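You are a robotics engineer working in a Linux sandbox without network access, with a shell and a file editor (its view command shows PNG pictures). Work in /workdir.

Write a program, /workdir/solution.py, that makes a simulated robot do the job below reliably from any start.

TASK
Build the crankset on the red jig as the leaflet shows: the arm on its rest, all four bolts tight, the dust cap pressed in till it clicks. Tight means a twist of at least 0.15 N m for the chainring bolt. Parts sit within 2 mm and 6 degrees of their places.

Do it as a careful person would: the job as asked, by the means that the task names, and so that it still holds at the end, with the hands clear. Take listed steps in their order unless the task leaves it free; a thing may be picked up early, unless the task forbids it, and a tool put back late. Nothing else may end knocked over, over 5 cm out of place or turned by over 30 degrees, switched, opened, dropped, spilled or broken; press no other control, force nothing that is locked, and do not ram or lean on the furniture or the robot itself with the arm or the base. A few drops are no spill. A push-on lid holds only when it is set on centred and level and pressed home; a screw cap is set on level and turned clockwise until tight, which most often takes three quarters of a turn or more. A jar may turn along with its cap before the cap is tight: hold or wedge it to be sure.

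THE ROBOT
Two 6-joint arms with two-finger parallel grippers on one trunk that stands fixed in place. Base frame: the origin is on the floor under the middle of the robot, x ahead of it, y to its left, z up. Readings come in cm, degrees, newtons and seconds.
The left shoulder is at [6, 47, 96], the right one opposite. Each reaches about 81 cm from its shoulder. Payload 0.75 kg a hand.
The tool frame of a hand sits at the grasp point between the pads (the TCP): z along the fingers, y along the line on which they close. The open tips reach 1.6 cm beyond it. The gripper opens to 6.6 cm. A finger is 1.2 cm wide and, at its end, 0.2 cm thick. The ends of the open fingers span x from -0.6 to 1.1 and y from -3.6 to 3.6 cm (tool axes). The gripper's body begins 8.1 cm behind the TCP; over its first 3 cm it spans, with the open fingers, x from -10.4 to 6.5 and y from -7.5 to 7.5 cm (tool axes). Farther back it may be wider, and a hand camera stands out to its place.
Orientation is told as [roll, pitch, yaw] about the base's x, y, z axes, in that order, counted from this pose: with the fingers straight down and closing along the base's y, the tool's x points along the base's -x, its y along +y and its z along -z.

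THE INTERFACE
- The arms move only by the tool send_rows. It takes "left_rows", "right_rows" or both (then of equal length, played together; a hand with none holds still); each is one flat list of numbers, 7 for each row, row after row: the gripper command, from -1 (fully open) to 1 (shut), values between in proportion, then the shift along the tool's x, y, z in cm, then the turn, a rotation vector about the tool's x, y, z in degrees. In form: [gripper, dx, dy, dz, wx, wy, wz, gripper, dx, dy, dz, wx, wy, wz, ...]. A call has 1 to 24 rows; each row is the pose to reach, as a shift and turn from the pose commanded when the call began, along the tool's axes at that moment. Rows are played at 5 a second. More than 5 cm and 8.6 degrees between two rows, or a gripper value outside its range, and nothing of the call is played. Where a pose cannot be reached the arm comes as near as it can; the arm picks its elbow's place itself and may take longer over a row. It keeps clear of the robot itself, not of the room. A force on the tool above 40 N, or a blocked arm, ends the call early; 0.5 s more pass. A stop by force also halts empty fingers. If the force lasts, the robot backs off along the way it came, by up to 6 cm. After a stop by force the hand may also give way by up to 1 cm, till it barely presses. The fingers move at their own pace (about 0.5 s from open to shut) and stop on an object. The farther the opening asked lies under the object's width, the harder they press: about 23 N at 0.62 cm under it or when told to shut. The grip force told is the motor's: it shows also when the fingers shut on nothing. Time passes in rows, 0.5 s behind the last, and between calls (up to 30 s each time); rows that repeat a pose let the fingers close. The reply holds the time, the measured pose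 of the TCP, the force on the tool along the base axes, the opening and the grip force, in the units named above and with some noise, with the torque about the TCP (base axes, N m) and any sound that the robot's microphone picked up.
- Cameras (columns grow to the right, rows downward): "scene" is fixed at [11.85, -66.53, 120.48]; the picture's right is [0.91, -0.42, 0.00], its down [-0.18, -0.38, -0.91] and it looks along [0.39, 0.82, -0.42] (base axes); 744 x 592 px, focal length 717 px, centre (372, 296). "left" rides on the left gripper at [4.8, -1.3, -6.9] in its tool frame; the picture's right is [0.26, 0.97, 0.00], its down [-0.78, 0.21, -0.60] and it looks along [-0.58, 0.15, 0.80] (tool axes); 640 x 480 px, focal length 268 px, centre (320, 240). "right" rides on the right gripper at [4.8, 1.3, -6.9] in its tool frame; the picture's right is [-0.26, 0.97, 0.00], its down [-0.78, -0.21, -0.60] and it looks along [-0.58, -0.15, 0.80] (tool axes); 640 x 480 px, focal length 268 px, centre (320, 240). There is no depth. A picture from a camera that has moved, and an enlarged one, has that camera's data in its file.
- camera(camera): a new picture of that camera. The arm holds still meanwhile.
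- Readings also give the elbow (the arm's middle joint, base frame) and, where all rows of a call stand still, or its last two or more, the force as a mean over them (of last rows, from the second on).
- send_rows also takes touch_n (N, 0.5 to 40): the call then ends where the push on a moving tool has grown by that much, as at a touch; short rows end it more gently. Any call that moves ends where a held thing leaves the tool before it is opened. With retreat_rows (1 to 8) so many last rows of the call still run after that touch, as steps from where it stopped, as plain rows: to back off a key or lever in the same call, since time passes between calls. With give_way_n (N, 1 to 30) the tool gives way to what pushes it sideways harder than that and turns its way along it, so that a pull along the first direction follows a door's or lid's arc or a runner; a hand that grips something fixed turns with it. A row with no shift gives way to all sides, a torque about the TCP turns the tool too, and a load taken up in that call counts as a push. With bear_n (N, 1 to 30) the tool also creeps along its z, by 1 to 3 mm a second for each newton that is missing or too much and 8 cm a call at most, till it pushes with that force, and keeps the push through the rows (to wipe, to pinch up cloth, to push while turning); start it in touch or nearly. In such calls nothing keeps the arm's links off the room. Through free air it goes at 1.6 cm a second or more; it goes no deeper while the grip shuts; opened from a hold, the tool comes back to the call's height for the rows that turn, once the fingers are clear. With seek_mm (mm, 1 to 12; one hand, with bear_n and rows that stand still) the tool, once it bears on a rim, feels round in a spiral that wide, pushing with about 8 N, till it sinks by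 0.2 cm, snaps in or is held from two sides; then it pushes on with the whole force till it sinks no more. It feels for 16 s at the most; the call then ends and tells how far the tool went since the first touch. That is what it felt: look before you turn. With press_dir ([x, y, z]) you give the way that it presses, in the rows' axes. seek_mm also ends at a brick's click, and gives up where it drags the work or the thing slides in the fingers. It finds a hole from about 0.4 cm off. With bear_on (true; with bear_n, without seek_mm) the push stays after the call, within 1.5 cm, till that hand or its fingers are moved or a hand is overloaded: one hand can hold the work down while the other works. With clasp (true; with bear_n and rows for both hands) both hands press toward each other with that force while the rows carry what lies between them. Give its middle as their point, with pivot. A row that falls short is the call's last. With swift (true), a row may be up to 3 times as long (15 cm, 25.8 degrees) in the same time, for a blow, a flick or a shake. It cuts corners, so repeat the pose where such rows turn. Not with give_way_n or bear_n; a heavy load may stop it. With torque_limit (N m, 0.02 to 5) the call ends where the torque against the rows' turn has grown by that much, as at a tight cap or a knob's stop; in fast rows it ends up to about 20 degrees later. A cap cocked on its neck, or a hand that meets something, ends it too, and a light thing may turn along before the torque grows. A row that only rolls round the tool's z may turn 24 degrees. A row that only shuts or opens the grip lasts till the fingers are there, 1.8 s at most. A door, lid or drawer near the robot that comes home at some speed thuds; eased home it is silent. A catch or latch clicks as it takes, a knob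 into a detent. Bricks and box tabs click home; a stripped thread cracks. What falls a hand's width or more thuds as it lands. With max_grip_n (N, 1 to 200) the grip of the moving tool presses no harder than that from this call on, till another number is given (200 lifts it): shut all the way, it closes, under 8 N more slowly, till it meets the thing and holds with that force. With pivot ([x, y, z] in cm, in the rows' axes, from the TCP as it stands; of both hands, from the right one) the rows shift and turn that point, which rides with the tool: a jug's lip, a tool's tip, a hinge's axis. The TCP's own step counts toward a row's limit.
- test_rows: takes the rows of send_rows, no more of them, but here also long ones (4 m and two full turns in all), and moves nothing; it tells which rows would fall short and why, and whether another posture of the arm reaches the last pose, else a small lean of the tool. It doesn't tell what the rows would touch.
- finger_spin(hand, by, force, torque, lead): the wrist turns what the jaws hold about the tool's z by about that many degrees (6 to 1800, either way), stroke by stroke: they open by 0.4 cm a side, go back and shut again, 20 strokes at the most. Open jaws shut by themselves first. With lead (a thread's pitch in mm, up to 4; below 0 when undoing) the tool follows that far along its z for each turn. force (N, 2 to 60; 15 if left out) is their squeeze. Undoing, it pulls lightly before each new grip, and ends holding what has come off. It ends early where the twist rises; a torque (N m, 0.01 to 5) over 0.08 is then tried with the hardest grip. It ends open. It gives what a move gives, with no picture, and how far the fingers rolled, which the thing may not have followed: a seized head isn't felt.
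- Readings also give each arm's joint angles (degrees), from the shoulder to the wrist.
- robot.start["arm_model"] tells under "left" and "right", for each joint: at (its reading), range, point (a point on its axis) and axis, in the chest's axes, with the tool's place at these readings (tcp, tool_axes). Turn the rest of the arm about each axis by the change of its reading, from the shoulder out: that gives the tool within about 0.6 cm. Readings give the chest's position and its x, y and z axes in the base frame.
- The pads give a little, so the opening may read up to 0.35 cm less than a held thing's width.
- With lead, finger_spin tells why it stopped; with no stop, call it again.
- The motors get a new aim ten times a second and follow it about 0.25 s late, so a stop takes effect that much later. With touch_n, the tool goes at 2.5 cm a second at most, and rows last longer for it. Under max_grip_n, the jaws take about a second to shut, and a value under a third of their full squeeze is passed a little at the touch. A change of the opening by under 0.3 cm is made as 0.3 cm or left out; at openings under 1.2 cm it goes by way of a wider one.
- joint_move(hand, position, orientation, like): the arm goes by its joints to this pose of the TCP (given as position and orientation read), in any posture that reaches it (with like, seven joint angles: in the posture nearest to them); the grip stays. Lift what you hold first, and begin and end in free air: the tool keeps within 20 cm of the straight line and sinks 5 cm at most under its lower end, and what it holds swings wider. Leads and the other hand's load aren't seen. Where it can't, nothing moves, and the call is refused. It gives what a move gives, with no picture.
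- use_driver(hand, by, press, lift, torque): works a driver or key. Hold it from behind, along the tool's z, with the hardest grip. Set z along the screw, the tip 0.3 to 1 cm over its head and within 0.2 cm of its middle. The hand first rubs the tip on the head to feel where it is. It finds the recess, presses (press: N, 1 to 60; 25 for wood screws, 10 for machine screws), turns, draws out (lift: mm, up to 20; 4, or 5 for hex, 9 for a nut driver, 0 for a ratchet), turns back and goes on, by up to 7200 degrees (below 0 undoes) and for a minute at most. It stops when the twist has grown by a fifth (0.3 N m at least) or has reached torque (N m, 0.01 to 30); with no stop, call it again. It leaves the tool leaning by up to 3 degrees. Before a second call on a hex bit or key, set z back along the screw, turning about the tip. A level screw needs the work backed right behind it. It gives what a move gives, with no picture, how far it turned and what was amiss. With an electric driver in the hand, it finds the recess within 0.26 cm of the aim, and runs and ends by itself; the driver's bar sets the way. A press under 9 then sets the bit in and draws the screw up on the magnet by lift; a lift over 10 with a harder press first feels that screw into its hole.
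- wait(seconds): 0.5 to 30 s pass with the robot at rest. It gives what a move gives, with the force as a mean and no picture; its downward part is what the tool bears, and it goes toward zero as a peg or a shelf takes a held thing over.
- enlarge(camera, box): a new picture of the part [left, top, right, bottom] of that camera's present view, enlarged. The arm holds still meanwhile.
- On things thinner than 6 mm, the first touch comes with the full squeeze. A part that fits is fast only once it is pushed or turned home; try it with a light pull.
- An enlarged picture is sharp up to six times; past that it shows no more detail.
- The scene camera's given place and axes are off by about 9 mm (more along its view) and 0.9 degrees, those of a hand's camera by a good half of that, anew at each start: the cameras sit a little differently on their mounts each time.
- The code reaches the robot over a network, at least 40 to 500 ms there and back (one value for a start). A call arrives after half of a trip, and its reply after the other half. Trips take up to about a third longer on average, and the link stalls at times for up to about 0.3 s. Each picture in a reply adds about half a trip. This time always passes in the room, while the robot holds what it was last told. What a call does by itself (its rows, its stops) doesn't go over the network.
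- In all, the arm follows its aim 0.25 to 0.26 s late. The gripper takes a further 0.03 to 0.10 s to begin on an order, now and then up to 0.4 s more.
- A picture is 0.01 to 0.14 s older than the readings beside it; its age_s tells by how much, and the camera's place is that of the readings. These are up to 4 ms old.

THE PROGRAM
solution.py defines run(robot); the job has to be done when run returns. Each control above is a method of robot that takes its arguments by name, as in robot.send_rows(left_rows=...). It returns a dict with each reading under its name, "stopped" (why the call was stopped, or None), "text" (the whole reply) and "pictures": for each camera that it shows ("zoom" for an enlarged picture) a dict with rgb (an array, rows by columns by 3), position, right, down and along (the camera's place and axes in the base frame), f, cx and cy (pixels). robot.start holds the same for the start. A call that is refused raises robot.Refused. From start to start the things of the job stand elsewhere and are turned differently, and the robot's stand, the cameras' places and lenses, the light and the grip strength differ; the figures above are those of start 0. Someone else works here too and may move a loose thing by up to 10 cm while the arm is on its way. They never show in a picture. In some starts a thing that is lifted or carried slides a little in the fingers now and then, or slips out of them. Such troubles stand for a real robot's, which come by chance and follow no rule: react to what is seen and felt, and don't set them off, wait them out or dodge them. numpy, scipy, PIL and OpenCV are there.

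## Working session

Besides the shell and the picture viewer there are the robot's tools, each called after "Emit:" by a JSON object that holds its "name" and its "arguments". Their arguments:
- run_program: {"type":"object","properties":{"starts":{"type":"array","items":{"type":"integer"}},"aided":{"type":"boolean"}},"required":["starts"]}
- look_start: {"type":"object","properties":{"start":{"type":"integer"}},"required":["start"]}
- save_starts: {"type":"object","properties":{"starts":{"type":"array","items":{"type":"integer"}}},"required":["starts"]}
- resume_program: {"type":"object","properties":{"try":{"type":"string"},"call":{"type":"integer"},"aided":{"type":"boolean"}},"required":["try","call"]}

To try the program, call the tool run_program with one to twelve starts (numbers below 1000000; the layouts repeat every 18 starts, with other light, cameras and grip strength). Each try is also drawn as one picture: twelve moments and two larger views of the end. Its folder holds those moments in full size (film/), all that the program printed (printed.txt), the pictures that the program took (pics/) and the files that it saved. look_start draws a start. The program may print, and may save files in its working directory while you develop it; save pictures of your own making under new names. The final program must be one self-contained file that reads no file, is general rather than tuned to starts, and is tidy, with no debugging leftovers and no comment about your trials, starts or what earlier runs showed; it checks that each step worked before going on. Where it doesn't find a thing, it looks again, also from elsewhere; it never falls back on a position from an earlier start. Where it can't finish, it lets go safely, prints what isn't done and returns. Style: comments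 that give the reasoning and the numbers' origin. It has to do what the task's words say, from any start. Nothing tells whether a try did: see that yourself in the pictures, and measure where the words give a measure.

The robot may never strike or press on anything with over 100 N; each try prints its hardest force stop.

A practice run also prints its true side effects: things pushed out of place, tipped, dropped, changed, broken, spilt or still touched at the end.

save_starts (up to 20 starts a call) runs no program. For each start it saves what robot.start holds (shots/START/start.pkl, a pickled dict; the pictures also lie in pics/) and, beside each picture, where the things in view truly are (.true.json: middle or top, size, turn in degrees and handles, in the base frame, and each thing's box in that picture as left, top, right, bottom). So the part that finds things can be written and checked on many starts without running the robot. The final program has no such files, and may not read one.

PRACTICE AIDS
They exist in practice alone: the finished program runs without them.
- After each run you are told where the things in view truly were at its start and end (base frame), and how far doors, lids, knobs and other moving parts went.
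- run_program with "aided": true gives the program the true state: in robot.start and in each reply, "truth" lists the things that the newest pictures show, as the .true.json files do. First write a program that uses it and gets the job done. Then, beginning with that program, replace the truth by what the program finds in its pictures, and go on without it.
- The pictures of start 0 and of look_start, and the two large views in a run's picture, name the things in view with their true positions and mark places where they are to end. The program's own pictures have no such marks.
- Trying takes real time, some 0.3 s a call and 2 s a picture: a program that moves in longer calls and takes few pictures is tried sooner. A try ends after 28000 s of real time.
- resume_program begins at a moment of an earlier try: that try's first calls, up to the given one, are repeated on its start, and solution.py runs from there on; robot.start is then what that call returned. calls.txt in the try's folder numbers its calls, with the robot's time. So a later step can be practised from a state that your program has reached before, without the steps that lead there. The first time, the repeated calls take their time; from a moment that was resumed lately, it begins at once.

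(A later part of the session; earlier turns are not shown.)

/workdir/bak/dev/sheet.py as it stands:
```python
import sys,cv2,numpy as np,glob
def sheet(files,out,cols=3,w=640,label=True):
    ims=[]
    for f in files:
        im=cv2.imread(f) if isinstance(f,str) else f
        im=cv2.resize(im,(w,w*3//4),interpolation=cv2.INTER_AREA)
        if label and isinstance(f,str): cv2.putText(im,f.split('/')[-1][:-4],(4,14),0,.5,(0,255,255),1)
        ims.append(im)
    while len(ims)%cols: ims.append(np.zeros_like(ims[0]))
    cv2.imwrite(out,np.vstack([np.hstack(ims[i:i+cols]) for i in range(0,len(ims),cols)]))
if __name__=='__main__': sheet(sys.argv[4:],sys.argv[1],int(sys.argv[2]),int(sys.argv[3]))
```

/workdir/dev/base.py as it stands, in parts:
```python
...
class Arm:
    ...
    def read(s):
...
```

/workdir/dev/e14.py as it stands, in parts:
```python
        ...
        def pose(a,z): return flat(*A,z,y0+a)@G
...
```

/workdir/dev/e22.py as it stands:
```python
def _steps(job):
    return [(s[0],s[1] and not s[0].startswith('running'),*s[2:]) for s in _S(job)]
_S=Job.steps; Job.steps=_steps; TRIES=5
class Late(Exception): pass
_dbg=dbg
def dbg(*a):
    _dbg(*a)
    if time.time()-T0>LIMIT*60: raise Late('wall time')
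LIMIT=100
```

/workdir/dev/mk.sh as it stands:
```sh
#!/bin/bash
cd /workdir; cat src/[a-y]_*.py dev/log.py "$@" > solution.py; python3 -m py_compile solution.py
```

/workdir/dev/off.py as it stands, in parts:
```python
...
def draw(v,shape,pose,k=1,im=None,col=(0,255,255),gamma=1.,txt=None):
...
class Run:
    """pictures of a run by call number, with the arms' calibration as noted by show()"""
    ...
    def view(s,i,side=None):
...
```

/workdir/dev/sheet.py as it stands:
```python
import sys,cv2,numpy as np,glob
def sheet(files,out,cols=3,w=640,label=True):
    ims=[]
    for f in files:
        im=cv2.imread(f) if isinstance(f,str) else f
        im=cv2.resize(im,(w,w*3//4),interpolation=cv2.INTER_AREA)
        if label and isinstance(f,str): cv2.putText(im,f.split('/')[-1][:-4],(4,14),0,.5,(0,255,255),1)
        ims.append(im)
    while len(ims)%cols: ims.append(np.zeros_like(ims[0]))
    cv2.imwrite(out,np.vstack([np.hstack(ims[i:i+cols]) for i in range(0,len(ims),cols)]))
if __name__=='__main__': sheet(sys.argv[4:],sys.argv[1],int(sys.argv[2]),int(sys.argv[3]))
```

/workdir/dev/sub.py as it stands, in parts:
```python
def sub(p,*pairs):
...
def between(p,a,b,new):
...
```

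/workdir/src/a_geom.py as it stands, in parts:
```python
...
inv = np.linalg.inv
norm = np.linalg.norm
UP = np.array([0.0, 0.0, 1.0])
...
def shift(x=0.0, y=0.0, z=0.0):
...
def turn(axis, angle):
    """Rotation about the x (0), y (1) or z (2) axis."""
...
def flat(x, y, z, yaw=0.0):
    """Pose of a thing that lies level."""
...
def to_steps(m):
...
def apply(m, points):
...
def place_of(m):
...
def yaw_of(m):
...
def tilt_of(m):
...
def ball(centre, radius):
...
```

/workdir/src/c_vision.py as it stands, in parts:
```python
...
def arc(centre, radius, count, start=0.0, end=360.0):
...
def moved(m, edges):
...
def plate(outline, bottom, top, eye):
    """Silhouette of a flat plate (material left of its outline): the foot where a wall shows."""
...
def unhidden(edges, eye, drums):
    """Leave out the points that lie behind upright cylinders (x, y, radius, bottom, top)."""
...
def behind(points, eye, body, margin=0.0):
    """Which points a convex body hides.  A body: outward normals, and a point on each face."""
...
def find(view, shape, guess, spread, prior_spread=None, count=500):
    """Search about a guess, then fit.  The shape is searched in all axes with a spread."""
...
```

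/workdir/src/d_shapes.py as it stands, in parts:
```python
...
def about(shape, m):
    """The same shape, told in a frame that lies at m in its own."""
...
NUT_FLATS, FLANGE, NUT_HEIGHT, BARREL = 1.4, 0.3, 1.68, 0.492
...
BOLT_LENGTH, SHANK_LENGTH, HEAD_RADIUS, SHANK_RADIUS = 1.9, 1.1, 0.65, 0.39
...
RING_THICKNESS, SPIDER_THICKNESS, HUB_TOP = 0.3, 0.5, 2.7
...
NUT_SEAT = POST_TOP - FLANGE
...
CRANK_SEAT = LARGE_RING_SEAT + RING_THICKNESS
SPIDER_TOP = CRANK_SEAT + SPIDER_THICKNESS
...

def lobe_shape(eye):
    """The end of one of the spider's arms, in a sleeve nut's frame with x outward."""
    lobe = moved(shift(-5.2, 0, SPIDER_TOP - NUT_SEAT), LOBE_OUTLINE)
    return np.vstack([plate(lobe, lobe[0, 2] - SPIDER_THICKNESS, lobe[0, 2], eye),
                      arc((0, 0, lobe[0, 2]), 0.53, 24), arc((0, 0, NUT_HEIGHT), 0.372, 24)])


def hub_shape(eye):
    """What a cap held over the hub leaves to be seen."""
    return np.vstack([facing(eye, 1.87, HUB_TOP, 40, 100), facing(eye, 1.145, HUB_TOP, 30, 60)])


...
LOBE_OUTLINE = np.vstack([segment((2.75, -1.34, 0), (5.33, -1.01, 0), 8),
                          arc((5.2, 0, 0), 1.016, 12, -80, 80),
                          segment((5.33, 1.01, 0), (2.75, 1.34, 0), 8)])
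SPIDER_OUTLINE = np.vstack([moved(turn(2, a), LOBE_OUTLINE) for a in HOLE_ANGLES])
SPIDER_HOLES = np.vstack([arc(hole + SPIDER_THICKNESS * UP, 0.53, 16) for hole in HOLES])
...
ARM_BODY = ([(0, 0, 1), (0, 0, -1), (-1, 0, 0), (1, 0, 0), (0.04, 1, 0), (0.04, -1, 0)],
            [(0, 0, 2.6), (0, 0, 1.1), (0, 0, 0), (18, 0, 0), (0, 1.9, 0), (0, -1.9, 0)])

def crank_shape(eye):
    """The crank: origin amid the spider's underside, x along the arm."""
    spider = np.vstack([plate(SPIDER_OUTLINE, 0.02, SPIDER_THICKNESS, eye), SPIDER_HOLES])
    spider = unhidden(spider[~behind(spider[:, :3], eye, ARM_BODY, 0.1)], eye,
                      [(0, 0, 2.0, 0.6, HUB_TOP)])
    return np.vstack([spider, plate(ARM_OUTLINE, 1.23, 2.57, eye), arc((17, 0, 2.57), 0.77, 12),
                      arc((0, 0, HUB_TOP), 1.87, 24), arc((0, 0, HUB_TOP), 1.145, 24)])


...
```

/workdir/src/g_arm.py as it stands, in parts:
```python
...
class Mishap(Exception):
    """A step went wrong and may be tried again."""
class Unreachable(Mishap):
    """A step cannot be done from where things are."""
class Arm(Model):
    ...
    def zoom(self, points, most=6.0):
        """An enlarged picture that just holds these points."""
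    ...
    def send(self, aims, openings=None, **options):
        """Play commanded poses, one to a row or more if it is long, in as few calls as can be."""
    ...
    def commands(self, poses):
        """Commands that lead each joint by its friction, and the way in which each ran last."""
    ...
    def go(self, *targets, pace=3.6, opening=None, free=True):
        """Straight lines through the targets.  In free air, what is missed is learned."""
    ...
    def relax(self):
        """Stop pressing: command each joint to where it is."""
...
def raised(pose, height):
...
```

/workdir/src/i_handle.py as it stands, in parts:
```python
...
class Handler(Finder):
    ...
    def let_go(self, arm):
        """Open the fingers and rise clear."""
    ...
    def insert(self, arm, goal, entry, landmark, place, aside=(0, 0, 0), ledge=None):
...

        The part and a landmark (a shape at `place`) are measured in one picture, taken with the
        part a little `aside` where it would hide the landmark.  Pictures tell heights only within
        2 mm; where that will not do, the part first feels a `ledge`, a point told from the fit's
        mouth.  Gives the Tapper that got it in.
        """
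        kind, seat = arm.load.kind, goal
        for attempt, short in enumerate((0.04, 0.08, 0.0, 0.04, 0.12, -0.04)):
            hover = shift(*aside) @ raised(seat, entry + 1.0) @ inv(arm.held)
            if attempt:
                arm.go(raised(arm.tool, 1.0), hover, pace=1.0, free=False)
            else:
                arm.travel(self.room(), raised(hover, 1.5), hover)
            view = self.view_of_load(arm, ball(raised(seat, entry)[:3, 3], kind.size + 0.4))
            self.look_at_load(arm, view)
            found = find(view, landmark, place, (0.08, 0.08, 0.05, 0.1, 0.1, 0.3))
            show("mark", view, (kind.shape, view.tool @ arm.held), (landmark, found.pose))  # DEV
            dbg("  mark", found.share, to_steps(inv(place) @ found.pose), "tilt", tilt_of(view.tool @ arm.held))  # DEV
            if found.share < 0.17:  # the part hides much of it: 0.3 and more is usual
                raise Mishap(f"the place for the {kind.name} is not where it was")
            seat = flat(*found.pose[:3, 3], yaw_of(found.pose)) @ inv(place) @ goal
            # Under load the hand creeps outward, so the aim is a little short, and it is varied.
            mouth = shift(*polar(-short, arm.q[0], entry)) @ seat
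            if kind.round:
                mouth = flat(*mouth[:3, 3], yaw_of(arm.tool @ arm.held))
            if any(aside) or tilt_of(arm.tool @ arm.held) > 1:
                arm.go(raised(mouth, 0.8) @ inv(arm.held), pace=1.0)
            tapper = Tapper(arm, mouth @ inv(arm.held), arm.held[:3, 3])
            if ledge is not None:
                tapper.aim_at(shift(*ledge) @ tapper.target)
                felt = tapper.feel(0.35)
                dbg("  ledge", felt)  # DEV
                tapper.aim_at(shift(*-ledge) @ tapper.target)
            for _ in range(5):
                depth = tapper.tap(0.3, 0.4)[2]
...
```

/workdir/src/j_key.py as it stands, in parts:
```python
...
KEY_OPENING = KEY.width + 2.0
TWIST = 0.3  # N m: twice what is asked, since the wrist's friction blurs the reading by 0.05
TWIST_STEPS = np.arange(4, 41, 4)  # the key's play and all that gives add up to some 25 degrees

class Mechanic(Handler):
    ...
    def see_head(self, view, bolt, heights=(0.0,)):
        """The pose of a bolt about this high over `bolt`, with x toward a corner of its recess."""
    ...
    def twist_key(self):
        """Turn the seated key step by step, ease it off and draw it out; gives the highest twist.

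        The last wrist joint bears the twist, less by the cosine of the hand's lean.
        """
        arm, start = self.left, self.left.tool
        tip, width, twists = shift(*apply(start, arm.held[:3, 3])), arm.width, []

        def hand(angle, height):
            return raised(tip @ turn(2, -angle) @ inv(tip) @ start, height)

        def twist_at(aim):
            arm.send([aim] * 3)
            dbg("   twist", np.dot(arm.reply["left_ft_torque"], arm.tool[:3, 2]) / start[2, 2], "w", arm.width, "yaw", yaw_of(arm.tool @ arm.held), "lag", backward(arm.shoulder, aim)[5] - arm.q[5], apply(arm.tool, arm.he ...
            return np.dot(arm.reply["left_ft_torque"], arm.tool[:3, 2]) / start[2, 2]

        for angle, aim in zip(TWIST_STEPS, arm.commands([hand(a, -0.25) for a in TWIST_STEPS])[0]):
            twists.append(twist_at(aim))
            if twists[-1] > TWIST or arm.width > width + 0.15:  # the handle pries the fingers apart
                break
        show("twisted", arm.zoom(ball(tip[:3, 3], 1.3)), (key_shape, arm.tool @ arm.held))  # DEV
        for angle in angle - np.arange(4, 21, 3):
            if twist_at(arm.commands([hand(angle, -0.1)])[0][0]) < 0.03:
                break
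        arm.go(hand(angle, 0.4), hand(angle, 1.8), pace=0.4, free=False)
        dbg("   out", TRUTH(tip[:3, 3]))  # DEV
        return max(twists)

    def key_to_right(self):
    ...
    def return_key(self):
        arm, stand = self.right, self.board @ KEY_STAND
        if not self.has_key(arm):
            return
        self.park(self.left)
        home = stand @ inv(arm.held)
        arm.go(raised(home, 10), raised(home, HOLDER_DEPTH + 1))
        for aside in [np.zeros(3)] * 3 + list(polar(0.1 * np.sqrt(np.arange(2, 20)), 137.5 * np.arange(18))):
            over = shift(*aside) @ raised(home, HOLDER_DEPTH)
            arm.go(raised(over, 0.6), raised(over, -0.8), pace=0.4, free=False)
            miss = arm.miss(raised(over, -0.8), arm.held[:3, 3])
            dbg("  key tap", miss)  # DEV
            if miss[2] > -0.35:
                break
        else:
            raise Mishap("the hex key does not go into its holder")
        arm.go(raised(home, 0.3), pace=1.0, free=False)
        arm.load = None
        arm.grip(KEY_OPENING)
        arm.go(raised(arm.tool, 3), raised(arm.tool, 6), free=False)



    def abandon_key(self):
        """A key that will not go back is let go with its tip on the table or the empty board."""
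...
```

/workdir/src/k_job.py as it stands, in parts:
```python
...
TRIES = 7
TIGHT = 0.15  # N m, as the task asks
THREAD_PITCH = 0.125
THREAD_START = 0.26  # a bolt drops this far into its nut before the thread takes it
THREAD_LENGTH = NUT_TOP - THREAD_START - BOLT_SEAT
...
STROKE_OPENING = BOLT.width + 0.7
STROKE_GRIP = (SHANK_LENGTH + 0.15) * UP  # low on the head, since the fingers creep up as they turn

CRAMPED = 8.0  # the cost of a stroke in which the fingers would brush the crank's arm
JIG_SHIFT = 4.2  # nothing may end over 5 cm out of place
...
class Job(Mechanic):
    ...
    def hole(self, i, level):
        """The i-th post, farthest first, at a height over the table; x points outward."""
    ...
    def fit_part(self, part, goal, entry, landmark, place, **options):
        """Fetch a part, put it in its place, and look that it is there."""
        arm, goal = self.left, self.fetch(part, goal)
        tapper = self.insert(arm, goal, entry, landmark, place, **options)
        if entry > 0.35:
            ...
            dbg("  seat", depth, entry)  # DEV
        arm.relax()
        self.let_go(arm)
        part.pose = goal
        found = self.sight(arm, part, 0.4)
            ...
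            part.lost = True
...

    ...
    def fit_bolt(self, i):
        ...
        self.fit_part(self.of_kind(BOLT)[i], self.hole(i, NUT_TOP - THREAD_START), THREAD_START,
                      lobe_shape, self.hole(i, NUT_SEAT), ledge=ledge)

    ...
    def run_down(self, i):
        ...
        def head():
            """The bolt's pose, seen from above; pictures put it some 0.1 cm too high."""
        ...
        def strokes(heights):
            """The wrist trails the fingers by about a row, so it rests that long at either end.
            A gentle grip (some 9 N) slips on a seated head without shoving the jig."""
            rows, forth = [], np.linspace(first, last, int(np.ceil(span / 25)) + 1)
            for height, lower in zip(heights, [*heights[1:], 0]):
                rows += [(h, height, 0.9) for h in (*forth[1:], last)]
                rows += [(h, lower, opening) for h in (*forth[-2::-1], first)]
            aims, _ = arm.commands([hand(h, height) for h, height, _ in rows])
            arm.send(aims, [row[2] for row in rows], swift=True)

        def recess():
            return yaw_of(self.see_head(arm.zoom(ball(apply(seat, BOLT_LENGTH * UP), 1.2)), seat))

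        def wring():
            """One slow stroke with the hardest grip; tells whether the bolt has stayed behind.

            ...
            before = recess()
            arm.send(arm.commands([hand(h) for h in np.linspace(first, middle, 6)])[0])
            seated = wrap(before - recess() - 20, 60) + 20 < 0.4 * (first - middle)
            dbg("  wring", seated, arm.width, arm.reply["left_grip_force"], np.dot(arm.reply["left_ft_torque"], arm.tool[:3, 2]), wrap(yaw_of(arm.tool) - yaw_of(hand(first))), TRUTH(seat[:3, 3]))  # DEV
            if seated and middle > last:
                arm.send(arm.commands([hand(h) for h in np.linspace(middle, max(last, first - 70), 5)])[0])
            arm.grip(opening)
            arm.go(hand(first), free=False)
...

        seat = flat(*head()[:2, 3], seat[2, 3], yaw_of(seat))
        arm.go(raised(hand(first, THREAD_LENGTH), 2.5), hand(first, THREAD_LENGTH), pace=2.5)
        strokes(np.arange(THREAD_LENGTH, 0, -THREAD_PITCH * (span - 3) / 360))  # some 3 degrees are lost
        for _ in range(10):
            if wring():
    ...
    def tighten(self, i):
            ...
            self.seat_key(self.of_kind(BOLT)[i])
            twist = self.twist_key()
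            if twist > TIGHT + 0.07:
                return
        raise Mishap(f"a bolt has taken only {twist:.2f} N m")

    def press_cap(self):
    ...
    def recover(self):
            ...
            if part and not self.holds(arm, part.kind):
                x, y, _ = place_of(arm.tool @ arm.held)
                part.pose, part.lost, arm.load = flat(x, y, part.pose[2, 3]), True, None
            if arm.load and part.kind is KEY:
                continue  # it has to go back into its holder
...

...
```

```bash
cd /workdir; cat > /tmp/ed.py <<'E'
exec(open('dev/sub.py').read())
sub('src/k_job.py',
"""        arm.relax()
        self.let_go(arm)
        part.pose = goal""","""        self.let_go(arm)
        part.pose = goal""",
"""            A gentle grip (some 9 N) slips on a seated head without shoving the jig.\"\"\"
            rows, forth = [], np.linspace(first, last, int(np.ceil(span / 25)) + 1)
            for height, lower in zip(heights, [*heights[1:], 0]):
                rows += [(h, height, 0.9) for h in (*forth[1:], last)]
                rows += [(h, lower, opening) for h in (*forth[-2::-1], first)]
""","""            A gentle grip (some 9 N) slips on a seated head without shoving the jig.\"\"\"
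            rows, forth = [], np.linspace(first, last, int(np.ceil(span / 25)) + 1)
            for height, lower in zip(heights, [*heights[1:], 0]):
                rows += [(h, height - STROKE_PRESS, 0.9) for h in (*forth[1:], last)]
                rows += [(h, lower + 0.05, opening) for h in (*forth[-2::-1], first)]
""",
"""            return yaw_of(self.see_head(arm.zoom(ball(apply(seat, BOLT_LENGTH * UP), 1.2)), seat))
""","""            view = arm.zoom(ball(apply(seat, BOLT_LENGTH * UP), 1.2))
            return yaw_of(self.see_head(view, seat, (0.0, 0.25, 0.5)))
""",
"""            arm.send(arm.commands([hand(h) for h in np.linspace(first, middle, 6)])[0])
""","""            twist(first, middle)
""",
"""                arm.send(arm.commands([hand(h) for h in np.linspace(middle, max(last, first - 70), 5)])[0])
""","""                twist(middle, max(last, first - 70))
""",
"""        def wring():
""","""        def twist(start, end):
            arm.send(arm.commands([hand(h, -STROKE_PRESS) for h in np.linspace(start, end, 6)])[0])

        def wring():
""",
"""        seat = flat(*head()[:2, 3], seat[2, 3], yaw_of(seat))
        arm.go(raised(hand(first, THREAD_LENGTH), 2.5), hand(first, THREAD_LENGTH), pace=2.5)
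        strokes(np.arange(THREAD_LENGTH, 0, -THREAD_PITCH * (span - 3) / 360))  # some 3 degrees are lost
""","""        x, y, z = place_of(head())
        left = THREAD_LENGTH if z - seat[2, 3] > 0.7 else max(z - seat[2, 3] - 0.15, 0)
        seat = flat(x, y, seat[2, 3], yaw_of(seat))
        arm.go(raised(hand(first, left), 2.5), hand(first, left), pace=2.5)
        strokes(np.arange(left, 0, -THREAD_PITCH * (span - 3) / 360))  # some 3 degrees are lost
""",
"""STROKE_GRIP = (SHANK_LENGTH + 0.15) * UP  # low on the head, since the fingers creep up as they turn
""","""STROKE_GRIP = (SHANK_LENGTH + 0.15) * UP  # low on the head, since the fingers creep up as they turn
STROKE_PRESS = 0.2  # they also press down, or they would lift the nut out of its pocket
""",
"""lobe_shape, self.hole(i, NUT_SEAT), ledge=ledge)""","""lobe_shape(self.hole_angles[i]), self.hole(i, NUT_SEAT), ledge=ledge)""",
"""                x, y, _ = place_of(arm.tool @ arm.held)
                part.pose, part.lost, arm.load = flat(x, y, part.pose[2, 3]), True, None
""","""                (x, y, _), arm.load = place_of(arm.tool @ arm.held), None
                if norm(part.pose[:2, 3] - (x, y)) > 2:  # else it has likely fallen back where it was
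                    part.pose, part.lost = flat(x, y, part.pose[2, 3]), True
""",
"""            twist = self.twist_key()
            if twist > TIGHT + 0.07:
                return
        raise Mishap(f"a bolt has taken only {twist:.2f} N m")
""","""            if self.twist_key():
                return
        raise Unreachable("a bolt turns on and on")
""",
"""TIGHT = 0.15  # N m, as the task asks
""","")
sub('src/j_key.py',
"""ease it off and draw it out; gives the highest twist.

        The last wrist joint bears the twist, less by the cosine of the hand's lean.
""","""ease it off and draw it out; tells whether it held.

        The last wrist joint bears the twist, less by the cosine of the hand's lean.  A handle that
        pries the fingers apart tells as much: that takes the grip (over 20 N) times 1 cm of pad.
""",
"""        tip, width, twists = shift(*apply(start, arm.held[:3, 3])), arm.width, []
""","""        tip, width = shift(*apply(start, arm.held[:3, 3])), arm.width
""",
"""            twists.append(twist_at(aim))
            if twists[-1] > TWIST or arm.width > width + 0.15:  # the handle pries the fingers apart
                break
""","""            tight = twist_at(aim) > TWIST or arm.width > width + 0.15
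            if tight:
                break
""",
"""        return max(twists)
""","""        return tight
""",
"""TWIST = 0.3  # N m: twice what is asked, since the wrist's friction blurs the reading by 0.05
""","""TWIST = 0.3  # N m: twice what is asked, since friction and side loads blur the reading by 0.1
""",
"""        arm.go(raised(arm.tool, 3), raised(arm.tool, 6), free=False)



""","""        arm.go(raised(arm.tool, 3), raised(arm.tool, 6), free=False)

""")
between('src/d_shapes.py','def lobe_shape(eye):','def hub_shape','''def lobe_shape(angle):
    """The end of the spider's arm at this angle, in a sleeve nut's frame with x outward."""
    nut = turn(2, angle) @ shift(5.2, 0, NUT_SEAT - CRANK_SEAT)
    holes = np.vstack([arc((0, 0, SPIDER_TOP - NUT_SEAT), 0.53, 24), arc((0, 0, NUT_HEIGHT), 0.372, 24)])

    def shape(eye):
        rim = plate(moved(turn(2, angle), LOBE_OUTLINE), 0, SPIDER_THICKNESS, eye)
        return past_crank_arm(np.vstack([rim, moved(nut, holes)]), eye)
    return about(shape, nut)


''')
sub('src/d_shapes.py','''def crank_shape(eye):
    """The crank: origin amid the spider's underside, x along the arm."""
    spider = np.vstack([plate(SPIDER_OUTLINE, 0.02, SPIDER_THICKNESS, eye), SPIDER_HOLES])
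    spider = unhidden(spider[~behind(spider[:, :3], eye, ARM_BODY, 0.1)], eye,
                      [(0, 0, 2.0, 0.6, HUB_TOP)])
''','''def past_crank_arm(edges, eye):
    """Those edges, in the crank's frame, which its arm and its hub do not hide."""
    return unhidden(edges[~behind(edges[:, :3], eye, ARM_BODY, 0.1)], eye, [(0, 0, 2.0, 0.6, HUB_TOP)])


def crank_shape(eye):
    """The crank: origin amid the spider's underside, x along the arm."""
    spider = past_crank_arm(np.vstack([plate(SPIDER_OUTLINE, 0.02, SPIDER_THICKNESS, eye), SPIDER_HOLES]), eye)
''')
E
cat dev/sub.py; python3 /tmp/ed.py; grep -n "def lobe_shape" -A14 src/d_shapes.py; cat dev/plan18.py | head -60; grep -h "mark" runs/033_start51/dbg.txt | tail -8; ls runs/033_start51/*mark* | tail -8
```

```text
def sub(p,*pairs):
    p='/workdir/'+p; s=open(p).read()
    for a,b in zip(pairs[::2],pairs[1::2]):
        assert a in s,a
        s=s.replace(a,b)
    open(p,'w').write(s)
def between(p,a,b,new):
    p='/workdir/'+p; s=open(p).read(); i=s.index(a); j=s.index(b,i) if b else len(s); open(p,'w').write(s[:i]+new+s[j:])
173:def lobe_shape(angle):
174-    """The end of the spider's arm at this angle, in a sleeve nut's frame with x outward."""
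175-    nut = turn(2, angle) @ shift(5.2, 0, NUT_SEAT - CRANK_SEAT)
176-    holes = np.vstack([arc((0, 0, SPIDER_TOP - NUT_SEAT), 0.53, 24), arc((0, 0, NUT_HEIGHT), 0.372, 24)])
177-
178-    def shape(eye):
179-        rim = plate(moved(turn(2, angle), LOBE_OUTLINE), 0, SPIDER_THICKNESS, eye)
180-        return past_crank_arm(np.vstack([rim, moved(nut, holes)]), eye)
181-    return about(shape, nut)
182-
183-
184-def hub_shape(eye):
185-    """What a cap held over the hub leaves to be seen."""
186-    return np.vstack([facing(eye, 1.87, HUB_TOP, 40, 100), facing(eye, 1.145, HUB_TOP, 30, 60)])
187-
"""dry run of the planner on all layouts"""
exec(open('/workdir/dev/off.py').read())
class Fake:
    Refused=Exception; notes=[]
POSTS={k:p for ks,p in (((0,2),(58,26.4)),((1,3),(53,21.4)),((4,),(53,11.4)),((5,),(48,26.4)),((6,12),(48,6.4)),((7,11,13),(48,16.4)),((8,),(63,11.4)),((9,16),(48,11.4)),((10,),(53,6.4)),((14,15,17),(58,21.4))) for k in ks}
def world(k):
    T,B=layout(k); r=Fake(); r.start=pickle.load(open(f'/workdir/shots/{k}/start.pkl','rb')); H=Job(r)
    JY={}
    H.board=B; H.jig=H.jig_home=J=flat(*POSTS[k],74,-90)
    H.furnish('jig',J,JIG_BLOCKS); H.furnish('board',B,BOARD_BLOCKS); H.hole_angles=sorted(HOLE_ANGLES,key=lambda a:-norm(apply(J,polar(5.2,a))-H.left.base))
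    H.parts=[Part(kind,B@place) for kind,places in((SPACER,SPACER_PEGS),(BOLT,BOLT_CUPS),(CRANK,[CRANK_STAND])) for place in places]
    seen=[]
    for kk in (k,k+18):
        for f in glob.glob(f'/workdir/shots/{kk}/pics/*.true.json'):
            for t in json.load(open(f))['things']:
                if any(t['name']==s['name'] and norm(np.array(t['centre'])-s['centre'])<1 for s in seen): continue
                seen.append(t)
    for t in seen:
        x,y,z=t['centre']; lv=74+1.7*(z>75.6)
        if t['name']=='sleeve nut': H.parts.append(Part(NUT.forms[t['tilt']>45],flat(x,y,lv,{2:73,6:4,12:100}[k] if t['tilt']>45 else t['yaw'])))
        if t['name']=='dust cap': H.parts.append(Part(CAP,flat(x,y,lv)))
        if 'chainring'==t['name'][6:]: H.parts.append(Part(SMALL_RING if t['name'][0]=='s' else LARGE_RING,flat(x,y,76.9,t['yaw'])))
    s,l=H.of_kind(SMALL_RING)[0],H.of_kind(LARGE_RING)[0]; d=s.pose[:3,3]-l.pose[:3,3]
    H.furnish('rings',flat(*(s.pose+l.pose)[:2,3]/2,74,np.degrees(np.arctan2(d[1],d[0]))),RING_BOARD_BLOCKS)
    g=apply(inv(B),TABLE_GRID.reshape(-1,3)); ok=(TABLE_GRID.reshape(-1,3)[:,0]>J[0,3]-20.5)&(g[:,1]<15)&(g[:,0]<28)&(g[:,0]>-50)
    for b in H.slabs[1:]: ok&=~within(b,TABLE_GRID)
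    H.bare=ok.reshape(H.bare.shape).astype('u1'); H.parts.sort(key=lambda p:norm(p.pose[:3,3]-H.left.base))
    return H
def dry(k):
    H=world(k); out=[]
    def best(arm,part,goal):
        t=transfers(part.kind,*(H.grasp_costs(arm,part,p) for p in(part.pose,goal))); i=np.unravel_index(np.argmin(t),t.shape); return '%s%.0f/%d'%(arm.side[0],t[i],LEANS[i[2]])
    def move(arm,part,goal): out.append(best(arm,part,goal)+'>'+part.kind.name[0].upper()*(part.kind in(CAP,CRANK))); part.pose=goal
    H.move=move
    def fit_part(part,goal,*a,**k):
        for _ in range(3):
            if part.kind is not part.kind.upright: out.append('U'); H.stand_up(part)
        H.bring_in_reach(part,goal); out.append(best(H.left,part,goal)+' '); part.pose=H.plan(H.left,part,goal)[1]
    H.fit_part=fit_part
    def tighten(i):
        p=H.of_kind(BOLT)[i]; s=H.hole(i,BOLT_SEAT); c,l,a,b=H.best_stroke(H.room(p),s); out.append('[%d/%d c%.1f] '%(a-b,l,c)); p.pose=s
    L=H.left
    def travel(b,t,**k): L.q=L.joints_for(t)
    def drag(w): L.q=L.joints_for(shift(*w)@L.tool); out.append('drag(%.1f,%.1f) '%tuple(w[:2]))
    L.travel=travel; L.go=lambda *t,**k:travel(0,t[-1]); L.settle=L.grip=H.use=H.find_jig=lambda *a:0; H.holds=lambda *a:True; L.drag=drag
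    for n,_,f,*a in H.steps()[2:-1]:
        if 'finding' in n or 'key' in n: continue
        if n[-1] not in '234' and 'running' not in n: out.append('\n     '*(n[:4] in('bolt',))+n[:2].upper()+':')
        try: (tighten if 'running' in n else f)(*a)
        except (Unreachable,IndexError) as e: out.append('XXX ')
        except Mishap:
            out.append('(retry)')
            try: f(*a)
            except Mishap: out.append('XXX ')
    print('%2d'%k,''.join(out),flush=True)
if __name__=='__main__':
    for k in map(int,sys.argv[1:]): t=time.time(); dry(k); print('      %.0fs'%(time.time()-t))
[330 630 17m]   mark 0.424 [ 0.07  0.03  0.02 -0.01  0.01 -0.  ] tilt 0.399
[361 702 19m]   mark 0.25 [ 0.09  0.21 -0.05 -0.01  0.03 -0.24] tilt 1.032
[369 716 20m]   mark 0.227 [ 0.05  0.09  0.04 -0.01 -0.    0.04] tilt 1.107
[385 743 21m]   mark 0.13 [-0.08 -0.03  0.   -0.    0.01 -0.09] tilt 3.482
[403 777 22m]   mark 0.294 [-0.07 -0.02 -0.03  0.03  0.02 -0.27] tilt 1.556
[476 1006 50m]   mark 0.471 [ 0.07 -0.05 -0.06  0.02 -0.05 -0.32] tilt 0.613
[613 1388 84m]   mark 0.44 [ 0.07  0.02  0.01 -0.01  0.02 -0.3 ] tilt 0.538
[691 1572 95m]   mark 0.553 [-0.01  0.06 -0.09 -0.01  0.03  0.69] tilt 1.641
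runs/033_start51/v0330_mark.jpg
runs/033_start51/v0361_mark.jpg
runs/033_start51/v0369_mark.jpg
runs/033_start51/v0385_mark.jpg
runs/033_start51/v0403_mark.jpg
runs/033_start51/v0476_mark.jpg
runs/033_start51/v0613_mark.jpg
runs/033_start51/v0691_mark.jpg
```

```bash
cd /workdir; sed -n '/^class Run/,$p' dev/off.py | head -30; cat > /tmp/q.py <<'E'
exec(open('dev/off.py').read())
ims=[]
for d,calls in(('033_start51',(385,403,476,613,691)),):
    r=Run(d)
    for s in r.shows:
        if s[1]=='mark' and s[2] in calls:
            v=r.view(s[2],'left'); P=s[7][1]; a=(round((yaw_of(P)+90-45)/90)*90+45)%360
            f=find(v,lobe_shape(a),P,(0.08,0.08,0.05,0.1,0.1,0.3)); print(s[2],a,f.share,f.seen,to_steps(inv(P)@f.pose)); ims.append(draw(v,lobe_shape(a),f.pose,gamma=.7))
cv2.imwrite('/tmp/a.png',cv2.resize(np.vstack([np.hstack(ims[:2]),np.hstack(ims[2:4])]),None,fx=.7,fy=.7))
E
rm -f /tmp/a.png; python3 /tmp/q.py; (timeout 280 python3 dev/plan18.py 6 2 12 15 > /tmp/p1.txt 2>&1 &) ; timeout 280 python3 dev/plan18.py 3 9 10 16 > /tmp/p2.txt 2>&1; sleep 5; cat /tmp/p1.txt /tmp/p2.txt
```

```text
class Run:
    """pictures of a run by call number, with the arms' calibration as noted by show()"""
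    def __init__(s,d):
        d=d if d.startswith('/') else '/workdir/runs/'+d
        s.log=loadlog(d); s.notes=pickle.load(open(d+'/notes.pkl','rb')); s.shows=[n for n in s.notes if n[0]=='show']; s.arms={k:Model(k) for k in('left','right')}
        for n in s.shows: a=s.arms[n[3]]; a.set_offsets(n[4]); a.mount,a.gains=n[5],n[6]; a.base=n[8] if len(n)>8 else a.base
        s.pics=[i for i,(n,k,r) in enumerate(s.log) if r['pictures']]
    def view(s,i,side=None):
        n,k,r=s.log[i]; side=side or k['camera']; p=dict(r['pictures'].get(side) or r['pictures']['zoom']); p['rgb']=cv2.imdecode(p['rgb'],1)
        a=s.arms[side]; a.width=next(x[2][side+'_width'] for x in s.log[i::-1] if side+'_width' in x[2])
        v=View(a,p); v.truth=r.get('truth'); v.call=i; return v
def dbg(*a): pass
def show(*a): pass
import json
def layout(k):
    T=json.load(open(f'/workdir/shots/{k}/pics/000_scene.true.json'))['things']
    b=np.array([t['centre'] for t in T if t['name']=='chainring bolt']); s=np.array([t['centre'] for t in T if t['name']=='chainring spacer']); c=[t for t in T if t['name']=='crank'][0]
    d=s[np.argmin(s[:,1])]-s[np.argmax(s[:,1])]; yaw=np.degrees(np.arctan2(d[1],d[0]))
    B=flat(*b.mean(0)[:2],74,yaw)@shift(12.1,5.7); return T,B
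JIGS={0:(58.2,27),1:(52.8,21.5),2:(57.7,27.8),3:(53.6,22.5),4:(53,12),5:(47.1,27.6),6:(49.6,6),7:(47.3,15.5),8:(63,11.4),9:(49.6,11.7),10:(53.3,6.5),11:(48.6,16.8),12:(48.2,5),13:(49.4,17.2),14:(58.8,20.8),15:(59.2,21.8),16:(49.1,13.2),17:(57.5,21.3)}
def overview(k):
    R=Run(f'020_start{k}'); T,_=layout(k); O=[n for n in R.shows if n[1]=='over']
    return R,T,O[0][7][0],O[-1][7][0]
S20=(20,21,22,24,26,27,28,29,30,33,34,35)
385 45 0.625 8 [ 0.   -0.01  0.01  0.    0.   -0.01]
403 45 0.5483870967741935 31 [-0.01 -0.01  0.    0.02  0.02 -0.2 ]
476 135 0.5285714285714286 70 [ 0.01  0.01  0.01  0.   -0.04 -0.05]
613 315 0.48 75 [-0.06  0.   -0.02 -0.    0.04 -0.38]
691 225 0.5657894736842105 76 [-0.02 -0.01 -0.04  0.    0.01  0.08]
 6 DR:drag(-3.7,2.0) SL:l2/20 r0/0>l0/5 Ur1/0>Ur5/30>r0/0>l0/5 r0/0>l0/5 SM:l0/0 SP:r0/0>l1/15 r0/0>l0/5 r0/0>l0/5 r0/5>l0/0 LA:l0/0 CR:r1/0>Cl1/10 
     BO:r0/0>l1/15 [50/10 c5.5] r0/0>l0/5 [150/5 c1.6] r0/0>l0/5 [70/10 c2.9] r0/0>l0/5 [150/0 c1.5] DU:r0/0>Dl0/5 
      73s
 2 DR:SL:l1/15 l2/25 r1/10>l1/15 Ur5/30>r1/15>l0/10 SM:l0/0 SP:l6/35 r1/15>l1/15 r1/15>l1/10 r1/15>l1/10 LA:l0/0 CR:r9/45>Cl2/10 
     BO:l1/20 [50/15 c5.1] l1/20 [100/15 c2.3] l1/20 [70/0 c2.5] l2/25 [150/0 c1.5] DU:l0/10 
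 3 DR:SL:l1/15 r1/10>l0/5 r3/20>l0/0 r7/40>l0/0 SM:l0/0 SP:r0/10>l1/15 r0/10>l0/5 r1/10>l0/0 r1/10>l0/0 LA:l0/0 CR:r2/20>Cl1/5 
     BO:l1/15 [50/15 c4.1] l1/20 [150/5 c1.8] l2/20 [70/0 c2.5] l3/25 [150/0 c1.5] DU:r1/10>Dl0/5 
      37s
 9 DR:SL:r0/0>l1/15 r2/25>l0/5 r0/0>l0/5 r1/0>l0/5 SM:l0/0 SP:r0/0>l1/15 r0/0>l0/5 r0/0>l0/5 r0/5>l0/0 LA:l0/0 CR:r1/10>Cl1/15 
     BO:l4/25 [50/10 c5.9] r0/0>l0/5 [100/10 c1.9] r0/0>l0/5 [70/10 c2.8] r0/5>l0/0 [150/0 c1.5] DU:l1/20 
      51s
10 DR:drag(-3.2,2.8) SL:l1/25 r0/5>l1/10 r1/5>l0/10 r0/5>l0/10 SM:l0/0 SP:r0/5>l2/20 r0/5>l1/15 r0/5>l0/10 r0/5>l0/10 LA:l0/0 CR:r1/0>Cl2/20 
     BO:r0/5>l3/20 [30/20 c8.3] r0/5>l1/15 [100/15 c2.4] r0/5>l1/10 [70/20 c3.3] r0/10>l0/5 [150/0 c1.5] DU:l1/20 
      48s
16 DR:SL:l1/15 r0/0>l0/5 r0/0>l0/5 r1/0>l0/5 SM:l0/0 SP:r0/0>l1/15 r0/0>l0/5 r0/0>l0/5 r0/5>l0/0 LA:l0/0 CR:r1/10>Cl1/15 
     BO:l3/25 [50/10 c5.9] l4/30 [100/10 c1.9] r0/0>l0/5 [70/10 c2.8] r0/5>l0/0 [150/0 c1.5] DU:r1/5>Dl0/5 
      44s
```

View /tmp/a.png

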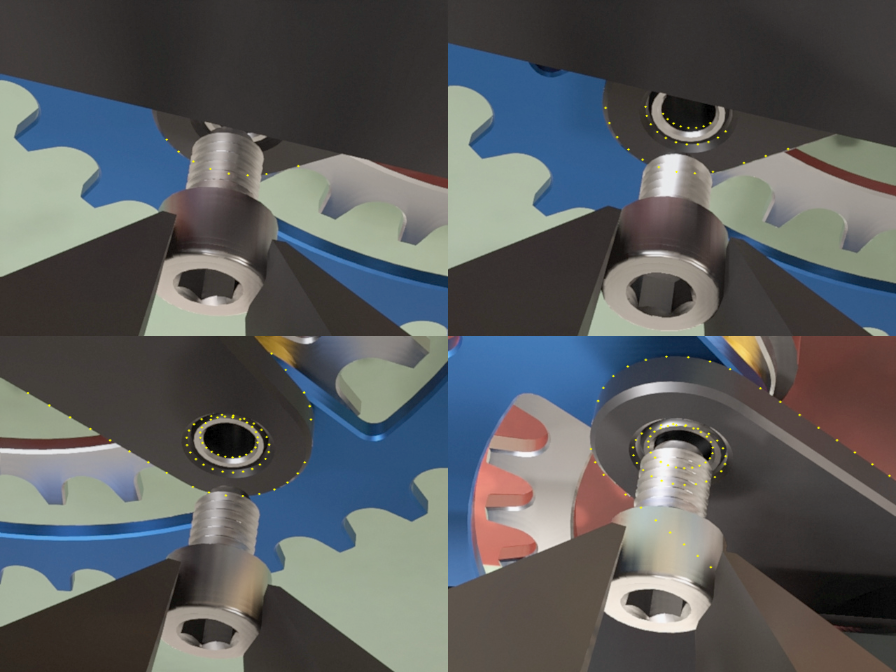

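```bash
cd /workdir; cat > /tmp/ed.py <<'E'
exec(open('dev/sub.py').read())
sub('src/i_handle.py',
"""            hover = shift(*aside) @ raised(seat, entry + 1.0) @ inv(arm.held)
""","""            for height in (1, 2.5, 4):  # from higher up, the crank's arm hides less of the landmark
                hover = shift(*aside) @ raised(seat, entry + height) @ inv(arm.held)
                if len(landmark(place_of(inv(place) @ hover @ arm.mount))) > 45:
                    break
""",
"""            if any(aside) or tilt_of(arm.tool @ arm.held) > 1:
""","""            if any(aside) or height > 1 or tilt_of(arm.tool @ arm.held) > 1:
""")
E
python3 /tmp/ed.py; cat /tmp/p1.txt | tail -6
cat > dev/e23.py <<'E'
def ORDER(job,steps,first):
    for i in range(first,15): yield i
    a,b=PAIRS[int(abs(job.left.reading[0,3])*1e4+job.jig[0,3]*1e3)%len(PAIRS)]
    print('pair',a,b)
    for i in (15+2*a,16+2*a,15+2*b,16+2*b,23,24,25+a,25+b,29,30,31,32): yield i
PAIRS=((0,2),(0,3),(1,2),(0,1))
LIMIT=75
E
dev/mk.sh dev/main.py dev/e22.py dev/e23.py; mkdir -p bak/src_034; cp src/*.py bak/src_034/
```

```text
      73s
 2 DR:SL:l1/15 l2/25 r1/10>l1/15 Ur5/30>r1/15>l0/10 SM:l0/0 SP:l6/35 r1/15>l1/15 r1/15>l1/10 r1/15>l1/10 LA:l0/0 CR:r9/45>Cl2/10 
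     BO:l1/20 [50/15 c5.1] l1/20 [100/15 c2.3] l1/20 [70/0 c2.5] l2/25 [150/0 c1.5] DU:l0/10 
      47s
12 DR:drag(-3.0,2.9) SL:r0/0>l1/15 r0/0>l0/5 r1/0>l0/5 Ur4/30>r0/0>l0/5 SM:l0/0 SP:r0/0>l1/15 r0/0>l0/5 r0/0>l0/5 r0/5>l0/0 LA:l0/0 CR:r0/0>Cl1/10 
     BO:r0/0>l1/15 [50/10 c5.3] r0/0>l0/5 [150/0 c1.6] r0/0>l0/5 [70/0 c2.8] r0/0>l0/5 [150/0 c1.5] DU:r1/0>Dl0/5 
```

Emit:
{"name": "run_program", "arguments": {"starts": [3,4,9,17], "aided": true}}

```text
start 3: the program ran to its end; ended at 1541 s after 890 calls; force stops 0; side effects: none; picture: runs/034_start3/film.png
truly, at the start (base frame, cm): small chainring middle [51.0, 39.3, 77.0], turned -73.0 degrees; large chainring middle [45.7, 56.9, 77.0], turned -73.0 degrees; crank middle [52.1, -12.8, 77.8], turned -90.0 degrees; sleeve nut middle [60.5, -12.0, 74.8], turned -71.0 degrees; chainring spacer middle [43.9, -14.5, 76.9], turned -90.0 degrees; sleeve nut middle [35.0, 0.1, 74.8], turned -168.0 degrees; chainring spacer middle [43.9, -18.5, 76.9], turned -90.0 degrees; sleeve nut middle [49.9, -33.7, 74.8], turned -74.0 degrees; chainring spacer middle [43.9, -22.5, 76.9], turned -90.0 degrees; sleeve nut middle [43.2, -9.9, 76.5], turned -43.0 degrees; chainring spacer middle [43.9, -26.5, 76.9], turned -90.0 degrees; dust cap middle [34.4, -29.4, 74.6], turned -137.0 degrees; chainring bolt middle [39.7, -2.5, 76.9], turned -90.0 degrees; chainring bolt middle [39.7, -6.5, 76.9], turned -90.0 degrees; chainring bolt middle [43.9, -2.5, 76.9], turned -90.0 degrees; chainring bolt middle [43.9, -6.5, 76.9], turned -90.0 degrees
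truly, at the end (base frame, cm): small chainring middle [53.0, 21.4, 78.4], turned -90.0 degrees; large chainring middle [53.0, 21.4, 79.1], turned -90.0 degrees; crank middle [53.0, 14.6, 80.6], turned -90.0 degrees; dust cap middle [50.0, -38.8, 74.6], turned -157.0 degrees; chainring bolt middle [39.6, -2.5, 76.9], turned -90.0 degrees; chainring bolt middle [49.4, 17.7, 79.6], turned -82.0 degrees; chainring bolt middle [43.8, -6.5, 76.9], turned -90.0 degrees; chainring board middle [48.1, 48.7, 75.4], turned -73.0 degrees; t-handle hex key middle [53.0, -30.0, 81.6], turned -90.0 degrees; blue plug middle [60.5, -42.1, 74.6], turned 0.0 degrees; blue plug middle [64.5, -42.1, 74.6], turned 0.0 degrees; crank board middle [47.4, -16.5, 77.1], turned -90.0 degrees; blue lead middle [62.6, -32.6, 74.3]
Trying again: the sleeve nut is not where it was.
Trying again: the crank is not seated.
pair 1 2
Trying again: a bolt's head is not to be seen.
Trying again: a bolt's head is not to be seen.
Trying again: a bolt's head is not to be seen.
Trying again: a bolt's head is not to be seen.
Trying again: a bolt's head is not to be seen.
Trying again: a bolt's head is not to be seen.
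Trying again: a bolt's head is not to be seen.
Trying again: a bolt's head is not to be seen.
SKIP proving the twist with the hex key on bolt 3 a bolt's head is not to be seen
Trying again: the right hand has not arrived.
Trying again: the right hand has not arrived.
Trying again: the right hand has not arrived.
Trying again: the right hand has not arrived.
GIVE UP at dust cap the right hand has not arrived

start 4: the program ran to its end; ended at 1562 s after 983 calls; force stops 1, the hardest at 40 N; side effects: none; picture: runs/034_start4/film.png
truly, at the start (base frame, cm): small chainring middle [50.6, 31.4, 77.0], turned -94.0 degrees; large chainring middle [51.9, 49.7, 77.0], turned -94.0 degrees; crank middle [50.9, -22.5, 77.8], turned -89.0 degrees; sleeve nut middle [46.1, -45.0, 74.8], turned 173.0 degrees; chainring spacer middle [42.7, -24.4, 76.9], turned -89.0 degrees; sleeve nut middle [41.6, -40.4, 76.5], turned -133.0 degrees; chainring spacer middle [42.8, -28.4, 76.9], turned -89.0 degrees; sleeve nut middle [37.0, -38.8, 76.5], turned 94.0 degrees; chainring spacer middle [42.9, -32.4, 76.9], turned -89.0 degrees; sleeve nut middle [37.5, -46.2, 74.8], turned -148.0 degrees; chainring spacer middle [43.0, -36.4, 76.9], turned -89.0 degrees; dust cap middle [34.5, -8.5, 74.6], turned -121.0 degrees; chainring bolt middle [38.3, -12.5, 76.9], turned -89.0 degrees; chainring bolt middle [38.4, -16.5, 76.9], turned -89.0 degrees; chainring bolt middle [42.5, -12.4, 76.9], turned -89.0 degrees; chainring bolt middle [42.6, -16.4, 76.9], turned -89.0 degrees
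truly, at the end (base frame, cm): small chainring middle [54.7, -39.8, 79.1], turned 113.0 degrees; large chainring middle [54.9, -39.5, 79.7], turned 113.0 degrees; crank middle [52.9, -32.9, 79.4], turned 113.0 degrees; sleeve nut middle [59.4, -42.0, 78.6], turned 47.0 degrees; sleeve nut middle [53.9, 17.3, 78.8], turned -152.0 degrees; chainring spacer middle [53.1, -43.8, 82.0], turned 165.0 degrees; sleeve nut middle [50.3, -37.2, 80.3], turned -16.0 degrees; sleeve nut middle [46.2, 10.2, 79.0], turned -96.0 degrees; chainring spacer middle [59.3, -42.0, 78.5], turned 162.0 degrees; dust cap middle [50.2, 13.6, 76.0], turned -103.0 degrees; chainring bolt middle [50.6, -37.0, 81.0], turned 131.0 degrees; chainring bolt middle [38.4, -16.5, 76.9], turned -89.0 degrees; chainring bolt middle [42.5, -12.4, 76.9], turned -89.0 degrees; chainring bolt middle [59.6, -41.7, 79.2], turned 116.0 degrees; chainring board middle [51.3, 41.2, 75.4], turned -94.0 degrees; crank board middle [46.4, -26.3, 77.1], turned -89.0 degrees
Trying again: the sleeve nut is not where it was.
Trying again: the spacer is not in the fingers.
Trying again: the spacer is not in the fingers.
pair 0 3
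Trying again: a bolt's head is not to be seen.
Trying again: a bolt's head is not to be seen.
Trying again: a bolt's head is not to be seen.
Trying again: a bolt's head is not to be seen.
SKIP proving the twist with the hex key on bolt 4 a bolt's head is not to be seen
Trying again: the right hand has not arrived.
Trying again: the right arm stopped: stopped in row 8 (right hand): the force on the tool passed its limit at 40 N (the readings are from after the stop); the commanded pose is now the measured one.
Trying again: the hex key does not go into its holder.
Trying again: the place for the dust cap is not where it was.
Trying again: the place for the dust cap is not where it was.
Trying again: the place for the dust cap is not where it was.
Trying again: the dust cap has not stayed in its place.
GIVE UP at dust cap the dust cap is nowhere to be seen

start 9: the program ran to its end; ended at 1115 s after 574 calls; force stops 0; side effects: none; picture: runs/034_start9/film.png
truly, at the start (base frame, cm): small chainring middle [43.7, 32.6, 77.0], turned -84.0 degrees; large chainring middle [41.8, 50.9, 77.0], turned -84.0 degrees; crank middle [47.1, -22.8, 77.8], turned -90.0 degrees; sleeve nut middle [30.9, -16.7, 74.8], turned -10.0 degrees; chainring spacer middle [38.9, -24.5, 76.9], turned -90.0 degrees; sleeve nut middle [56.5, -8.4, 74.8], turned -8.0 degrees; chainring spacer middle [38.9, -28.5, 76.9], turned -90.0 degrees; sleeve nut middle [34.8, -28.5, 76.5], turned 69.0 degrees; chainring spacer middle [38.9, -32.5, 76.9], turned -90.0 degrees; sleeve nut middle [29.7, -41.6, 74.8], turned 43.0 degrees; chainring spacer middle [38.9, -36.5, 76.9], turned -90.0 degrees; dust cap middle [37.0, -7.3, 74.6], turned -45.0 degrees; chainring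 bolt middle [34.7, -12.5, 76.9], turned -90.0 degrees; chainring bolt middle [34.7, -16.5, 76.9], turned -90.0 degrees; chainring bolt middle [38.9, -12.5, 76.9], turned -90.0 degrees; chainring bolt middle [38.9, -16.5, 76.9], turned -90.0 degrees
truly, at the end (base frame, cm): small chainring middle [48.0, 11.4, 78.4], turned -90.0 degrees; large chainring middle [48.0, 11.4, 79.1], turned -90.0 degrees; crank middle [48.0, 4.6, 80.6], turned -90.0 degrees; dust cap middle [48.0, 11.3, 82.1], turned -24.0 degrees; chainring bolt middle [34.7, -12.5, 76.9], turned -90.0 degrees; chainring bolt middle [44.3, 7.7, 79.6], turned -37.0 degrees; chainring bolt middle [38.9, -16.5, 76.9], turned -90.0 degrees; t-handle hex key middle [46.8, -40.5, 81.5], turned -90.0 degrees; chainring board middle [42.6, 42.5, 75.4], turned -84.0 degrees; crank board middle [42.5, -26.5, 77.1], turned -90.0 degrees; blue plug middle [55.5, -52.1, 74.6], turned 0.0 degrees; blue lead middle [57.6, -42.6, 74.3]; blue plug middle [59.5, -52.1, 74.6], turned 0.0 degrees; green plug middle [63.3, -52.1, 74.6], turned 0.0 degrees; green lead middle [65.3, -42.5, 74.3]; yellow t-shirt middle [68.1, 59.1, 77.5], its own corners (two of the hem, then the upper outer ends) [[62.1, 56.7, 74.1], [67.2, 61.4, 74.1], [78.9, 58.1, 74.1], [70.6, 55.2, 74.1]], the middle of its top edge [69.7, 56.9, 81.6], 17% lying open
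pair 1 2
Trying again: a bolt's head is not to be seen.
Trying again: a bolt's head is not to be seen.
Trying again: a bolt's head is not to be seen.
Trying again: a bolt's head is not to be seen.
SKIP proving the twist with the hex key on bolt 3 a bolt's head is not to be seen
DONE

start 17: the program ran to its end; ended at 1055 s after 587 calls; force stops 1, the hardest at 40 N; side effects: none; picture: runs/034_start17/film.png
truly, at the start (base frame, cm): small chainring middle [57.5, 39.4, 77.0], turned -91.0 degrees; large chainring middle [57.9, 57.8, 77.0], turned -91.0 degrees; crank middle [59.3, -16.3, 77.8], turned -90.0 degrees; sleeve nut middle [39.6, -10.6, 74.8], turned 146.0 degrees; chainring spacer middle [51.1, -18.0, 76.9], turned -90.0 degrees; sleeve nut middle [40.0, -15.8, 74.8], turned -100.0 degrees; chainring spacer middle [51.1, -22.0, 76.9], turned -90.0 degrees; sleeve nut middle [45.9, -29.2, 76.5], turned -159.0 degrees; chainring spacer middle [51.1, -26.0, 76.9], turned -90.0 degrees; sleeve nut middle [52.2, -33.9, 76.5], turned 28.0 degrees; chainring spacer middle [51.0, -30.0, 76.9], turned -90.0 degrees; dust cap middle [45.2, 7.1, 74.6], turned -167.0 degrees; chainring bolt middle [47.0, -5.9, 76.9], turned -90.0 degrees; chainring bolt middle [47.0, -9.9, 76.9], turned -90.0 degrees; chainring bolt middle [51.2, -6.0, 76.9], turned -90.0 degrees; chainring bolt middle [51.2, -10.0, 76.9], turned -90.0 degrees
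truly, at the end (base frame, cm): small chainring middle [58.0, 21.4, 78.4], turned -90.0 degrees; large chainring middle [58.0, 21.4, 79.1], turned -90.0 degrees; crank middle [58.0, 14.7, 80.6], turned -90.0 degrees; sleeve nut middle [61.7, 17.7, 78.8], turned 150.0 degrees; dust cap middle [58.0, 21.4, 82.0], turned -148.0 degrees; chainring bolt middle [47.0, -6.1, 76.9], turned -91.0 degrees; chainring bolt middle [51.2, -10.1, 76.9], turned -90.0 degrees; t-handle hex key middle [60.2, -33.6, 81.6], turned -89.0 degrees; chainring board middle [57.7, 49.3, 75.4], turned -91.0 degrees; crank board middle [54.7, -20.0, 77.1], turned -90.0 degrees
Trying again: the sleeve nut is not where it was.
Trying again: the sleeve nut cannot be brought to its place, but the crank is now out of the way.
Trying again: the left arm stopped: stopped in row 1 (left hand): the force on the tool passed its limit at 40 N (the readings are from after the stop); the commanded pose is now the measured one.
pair 1 2
Trying again: a bolt's head is not to be seen.
Trying again: a bolt's head is not to be seen.
Trying again: a bolt's head is not to be seen.
Trying again: a bolt's head is not to be seen.
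SKIP proving the twist with the hex key on bolt 2 a bolt's head is not to be seen
Trying again: a bolt's head is not to be seen.
Trying again: a bolt's head is not to be seen.
Trying again: a bolt's head is not to be seen.
Trying again: a bolt's head is not to be seen.
SKIP proving the twist with the hex key on bolt 3 a bolt's head is not to be seen
DONE
```

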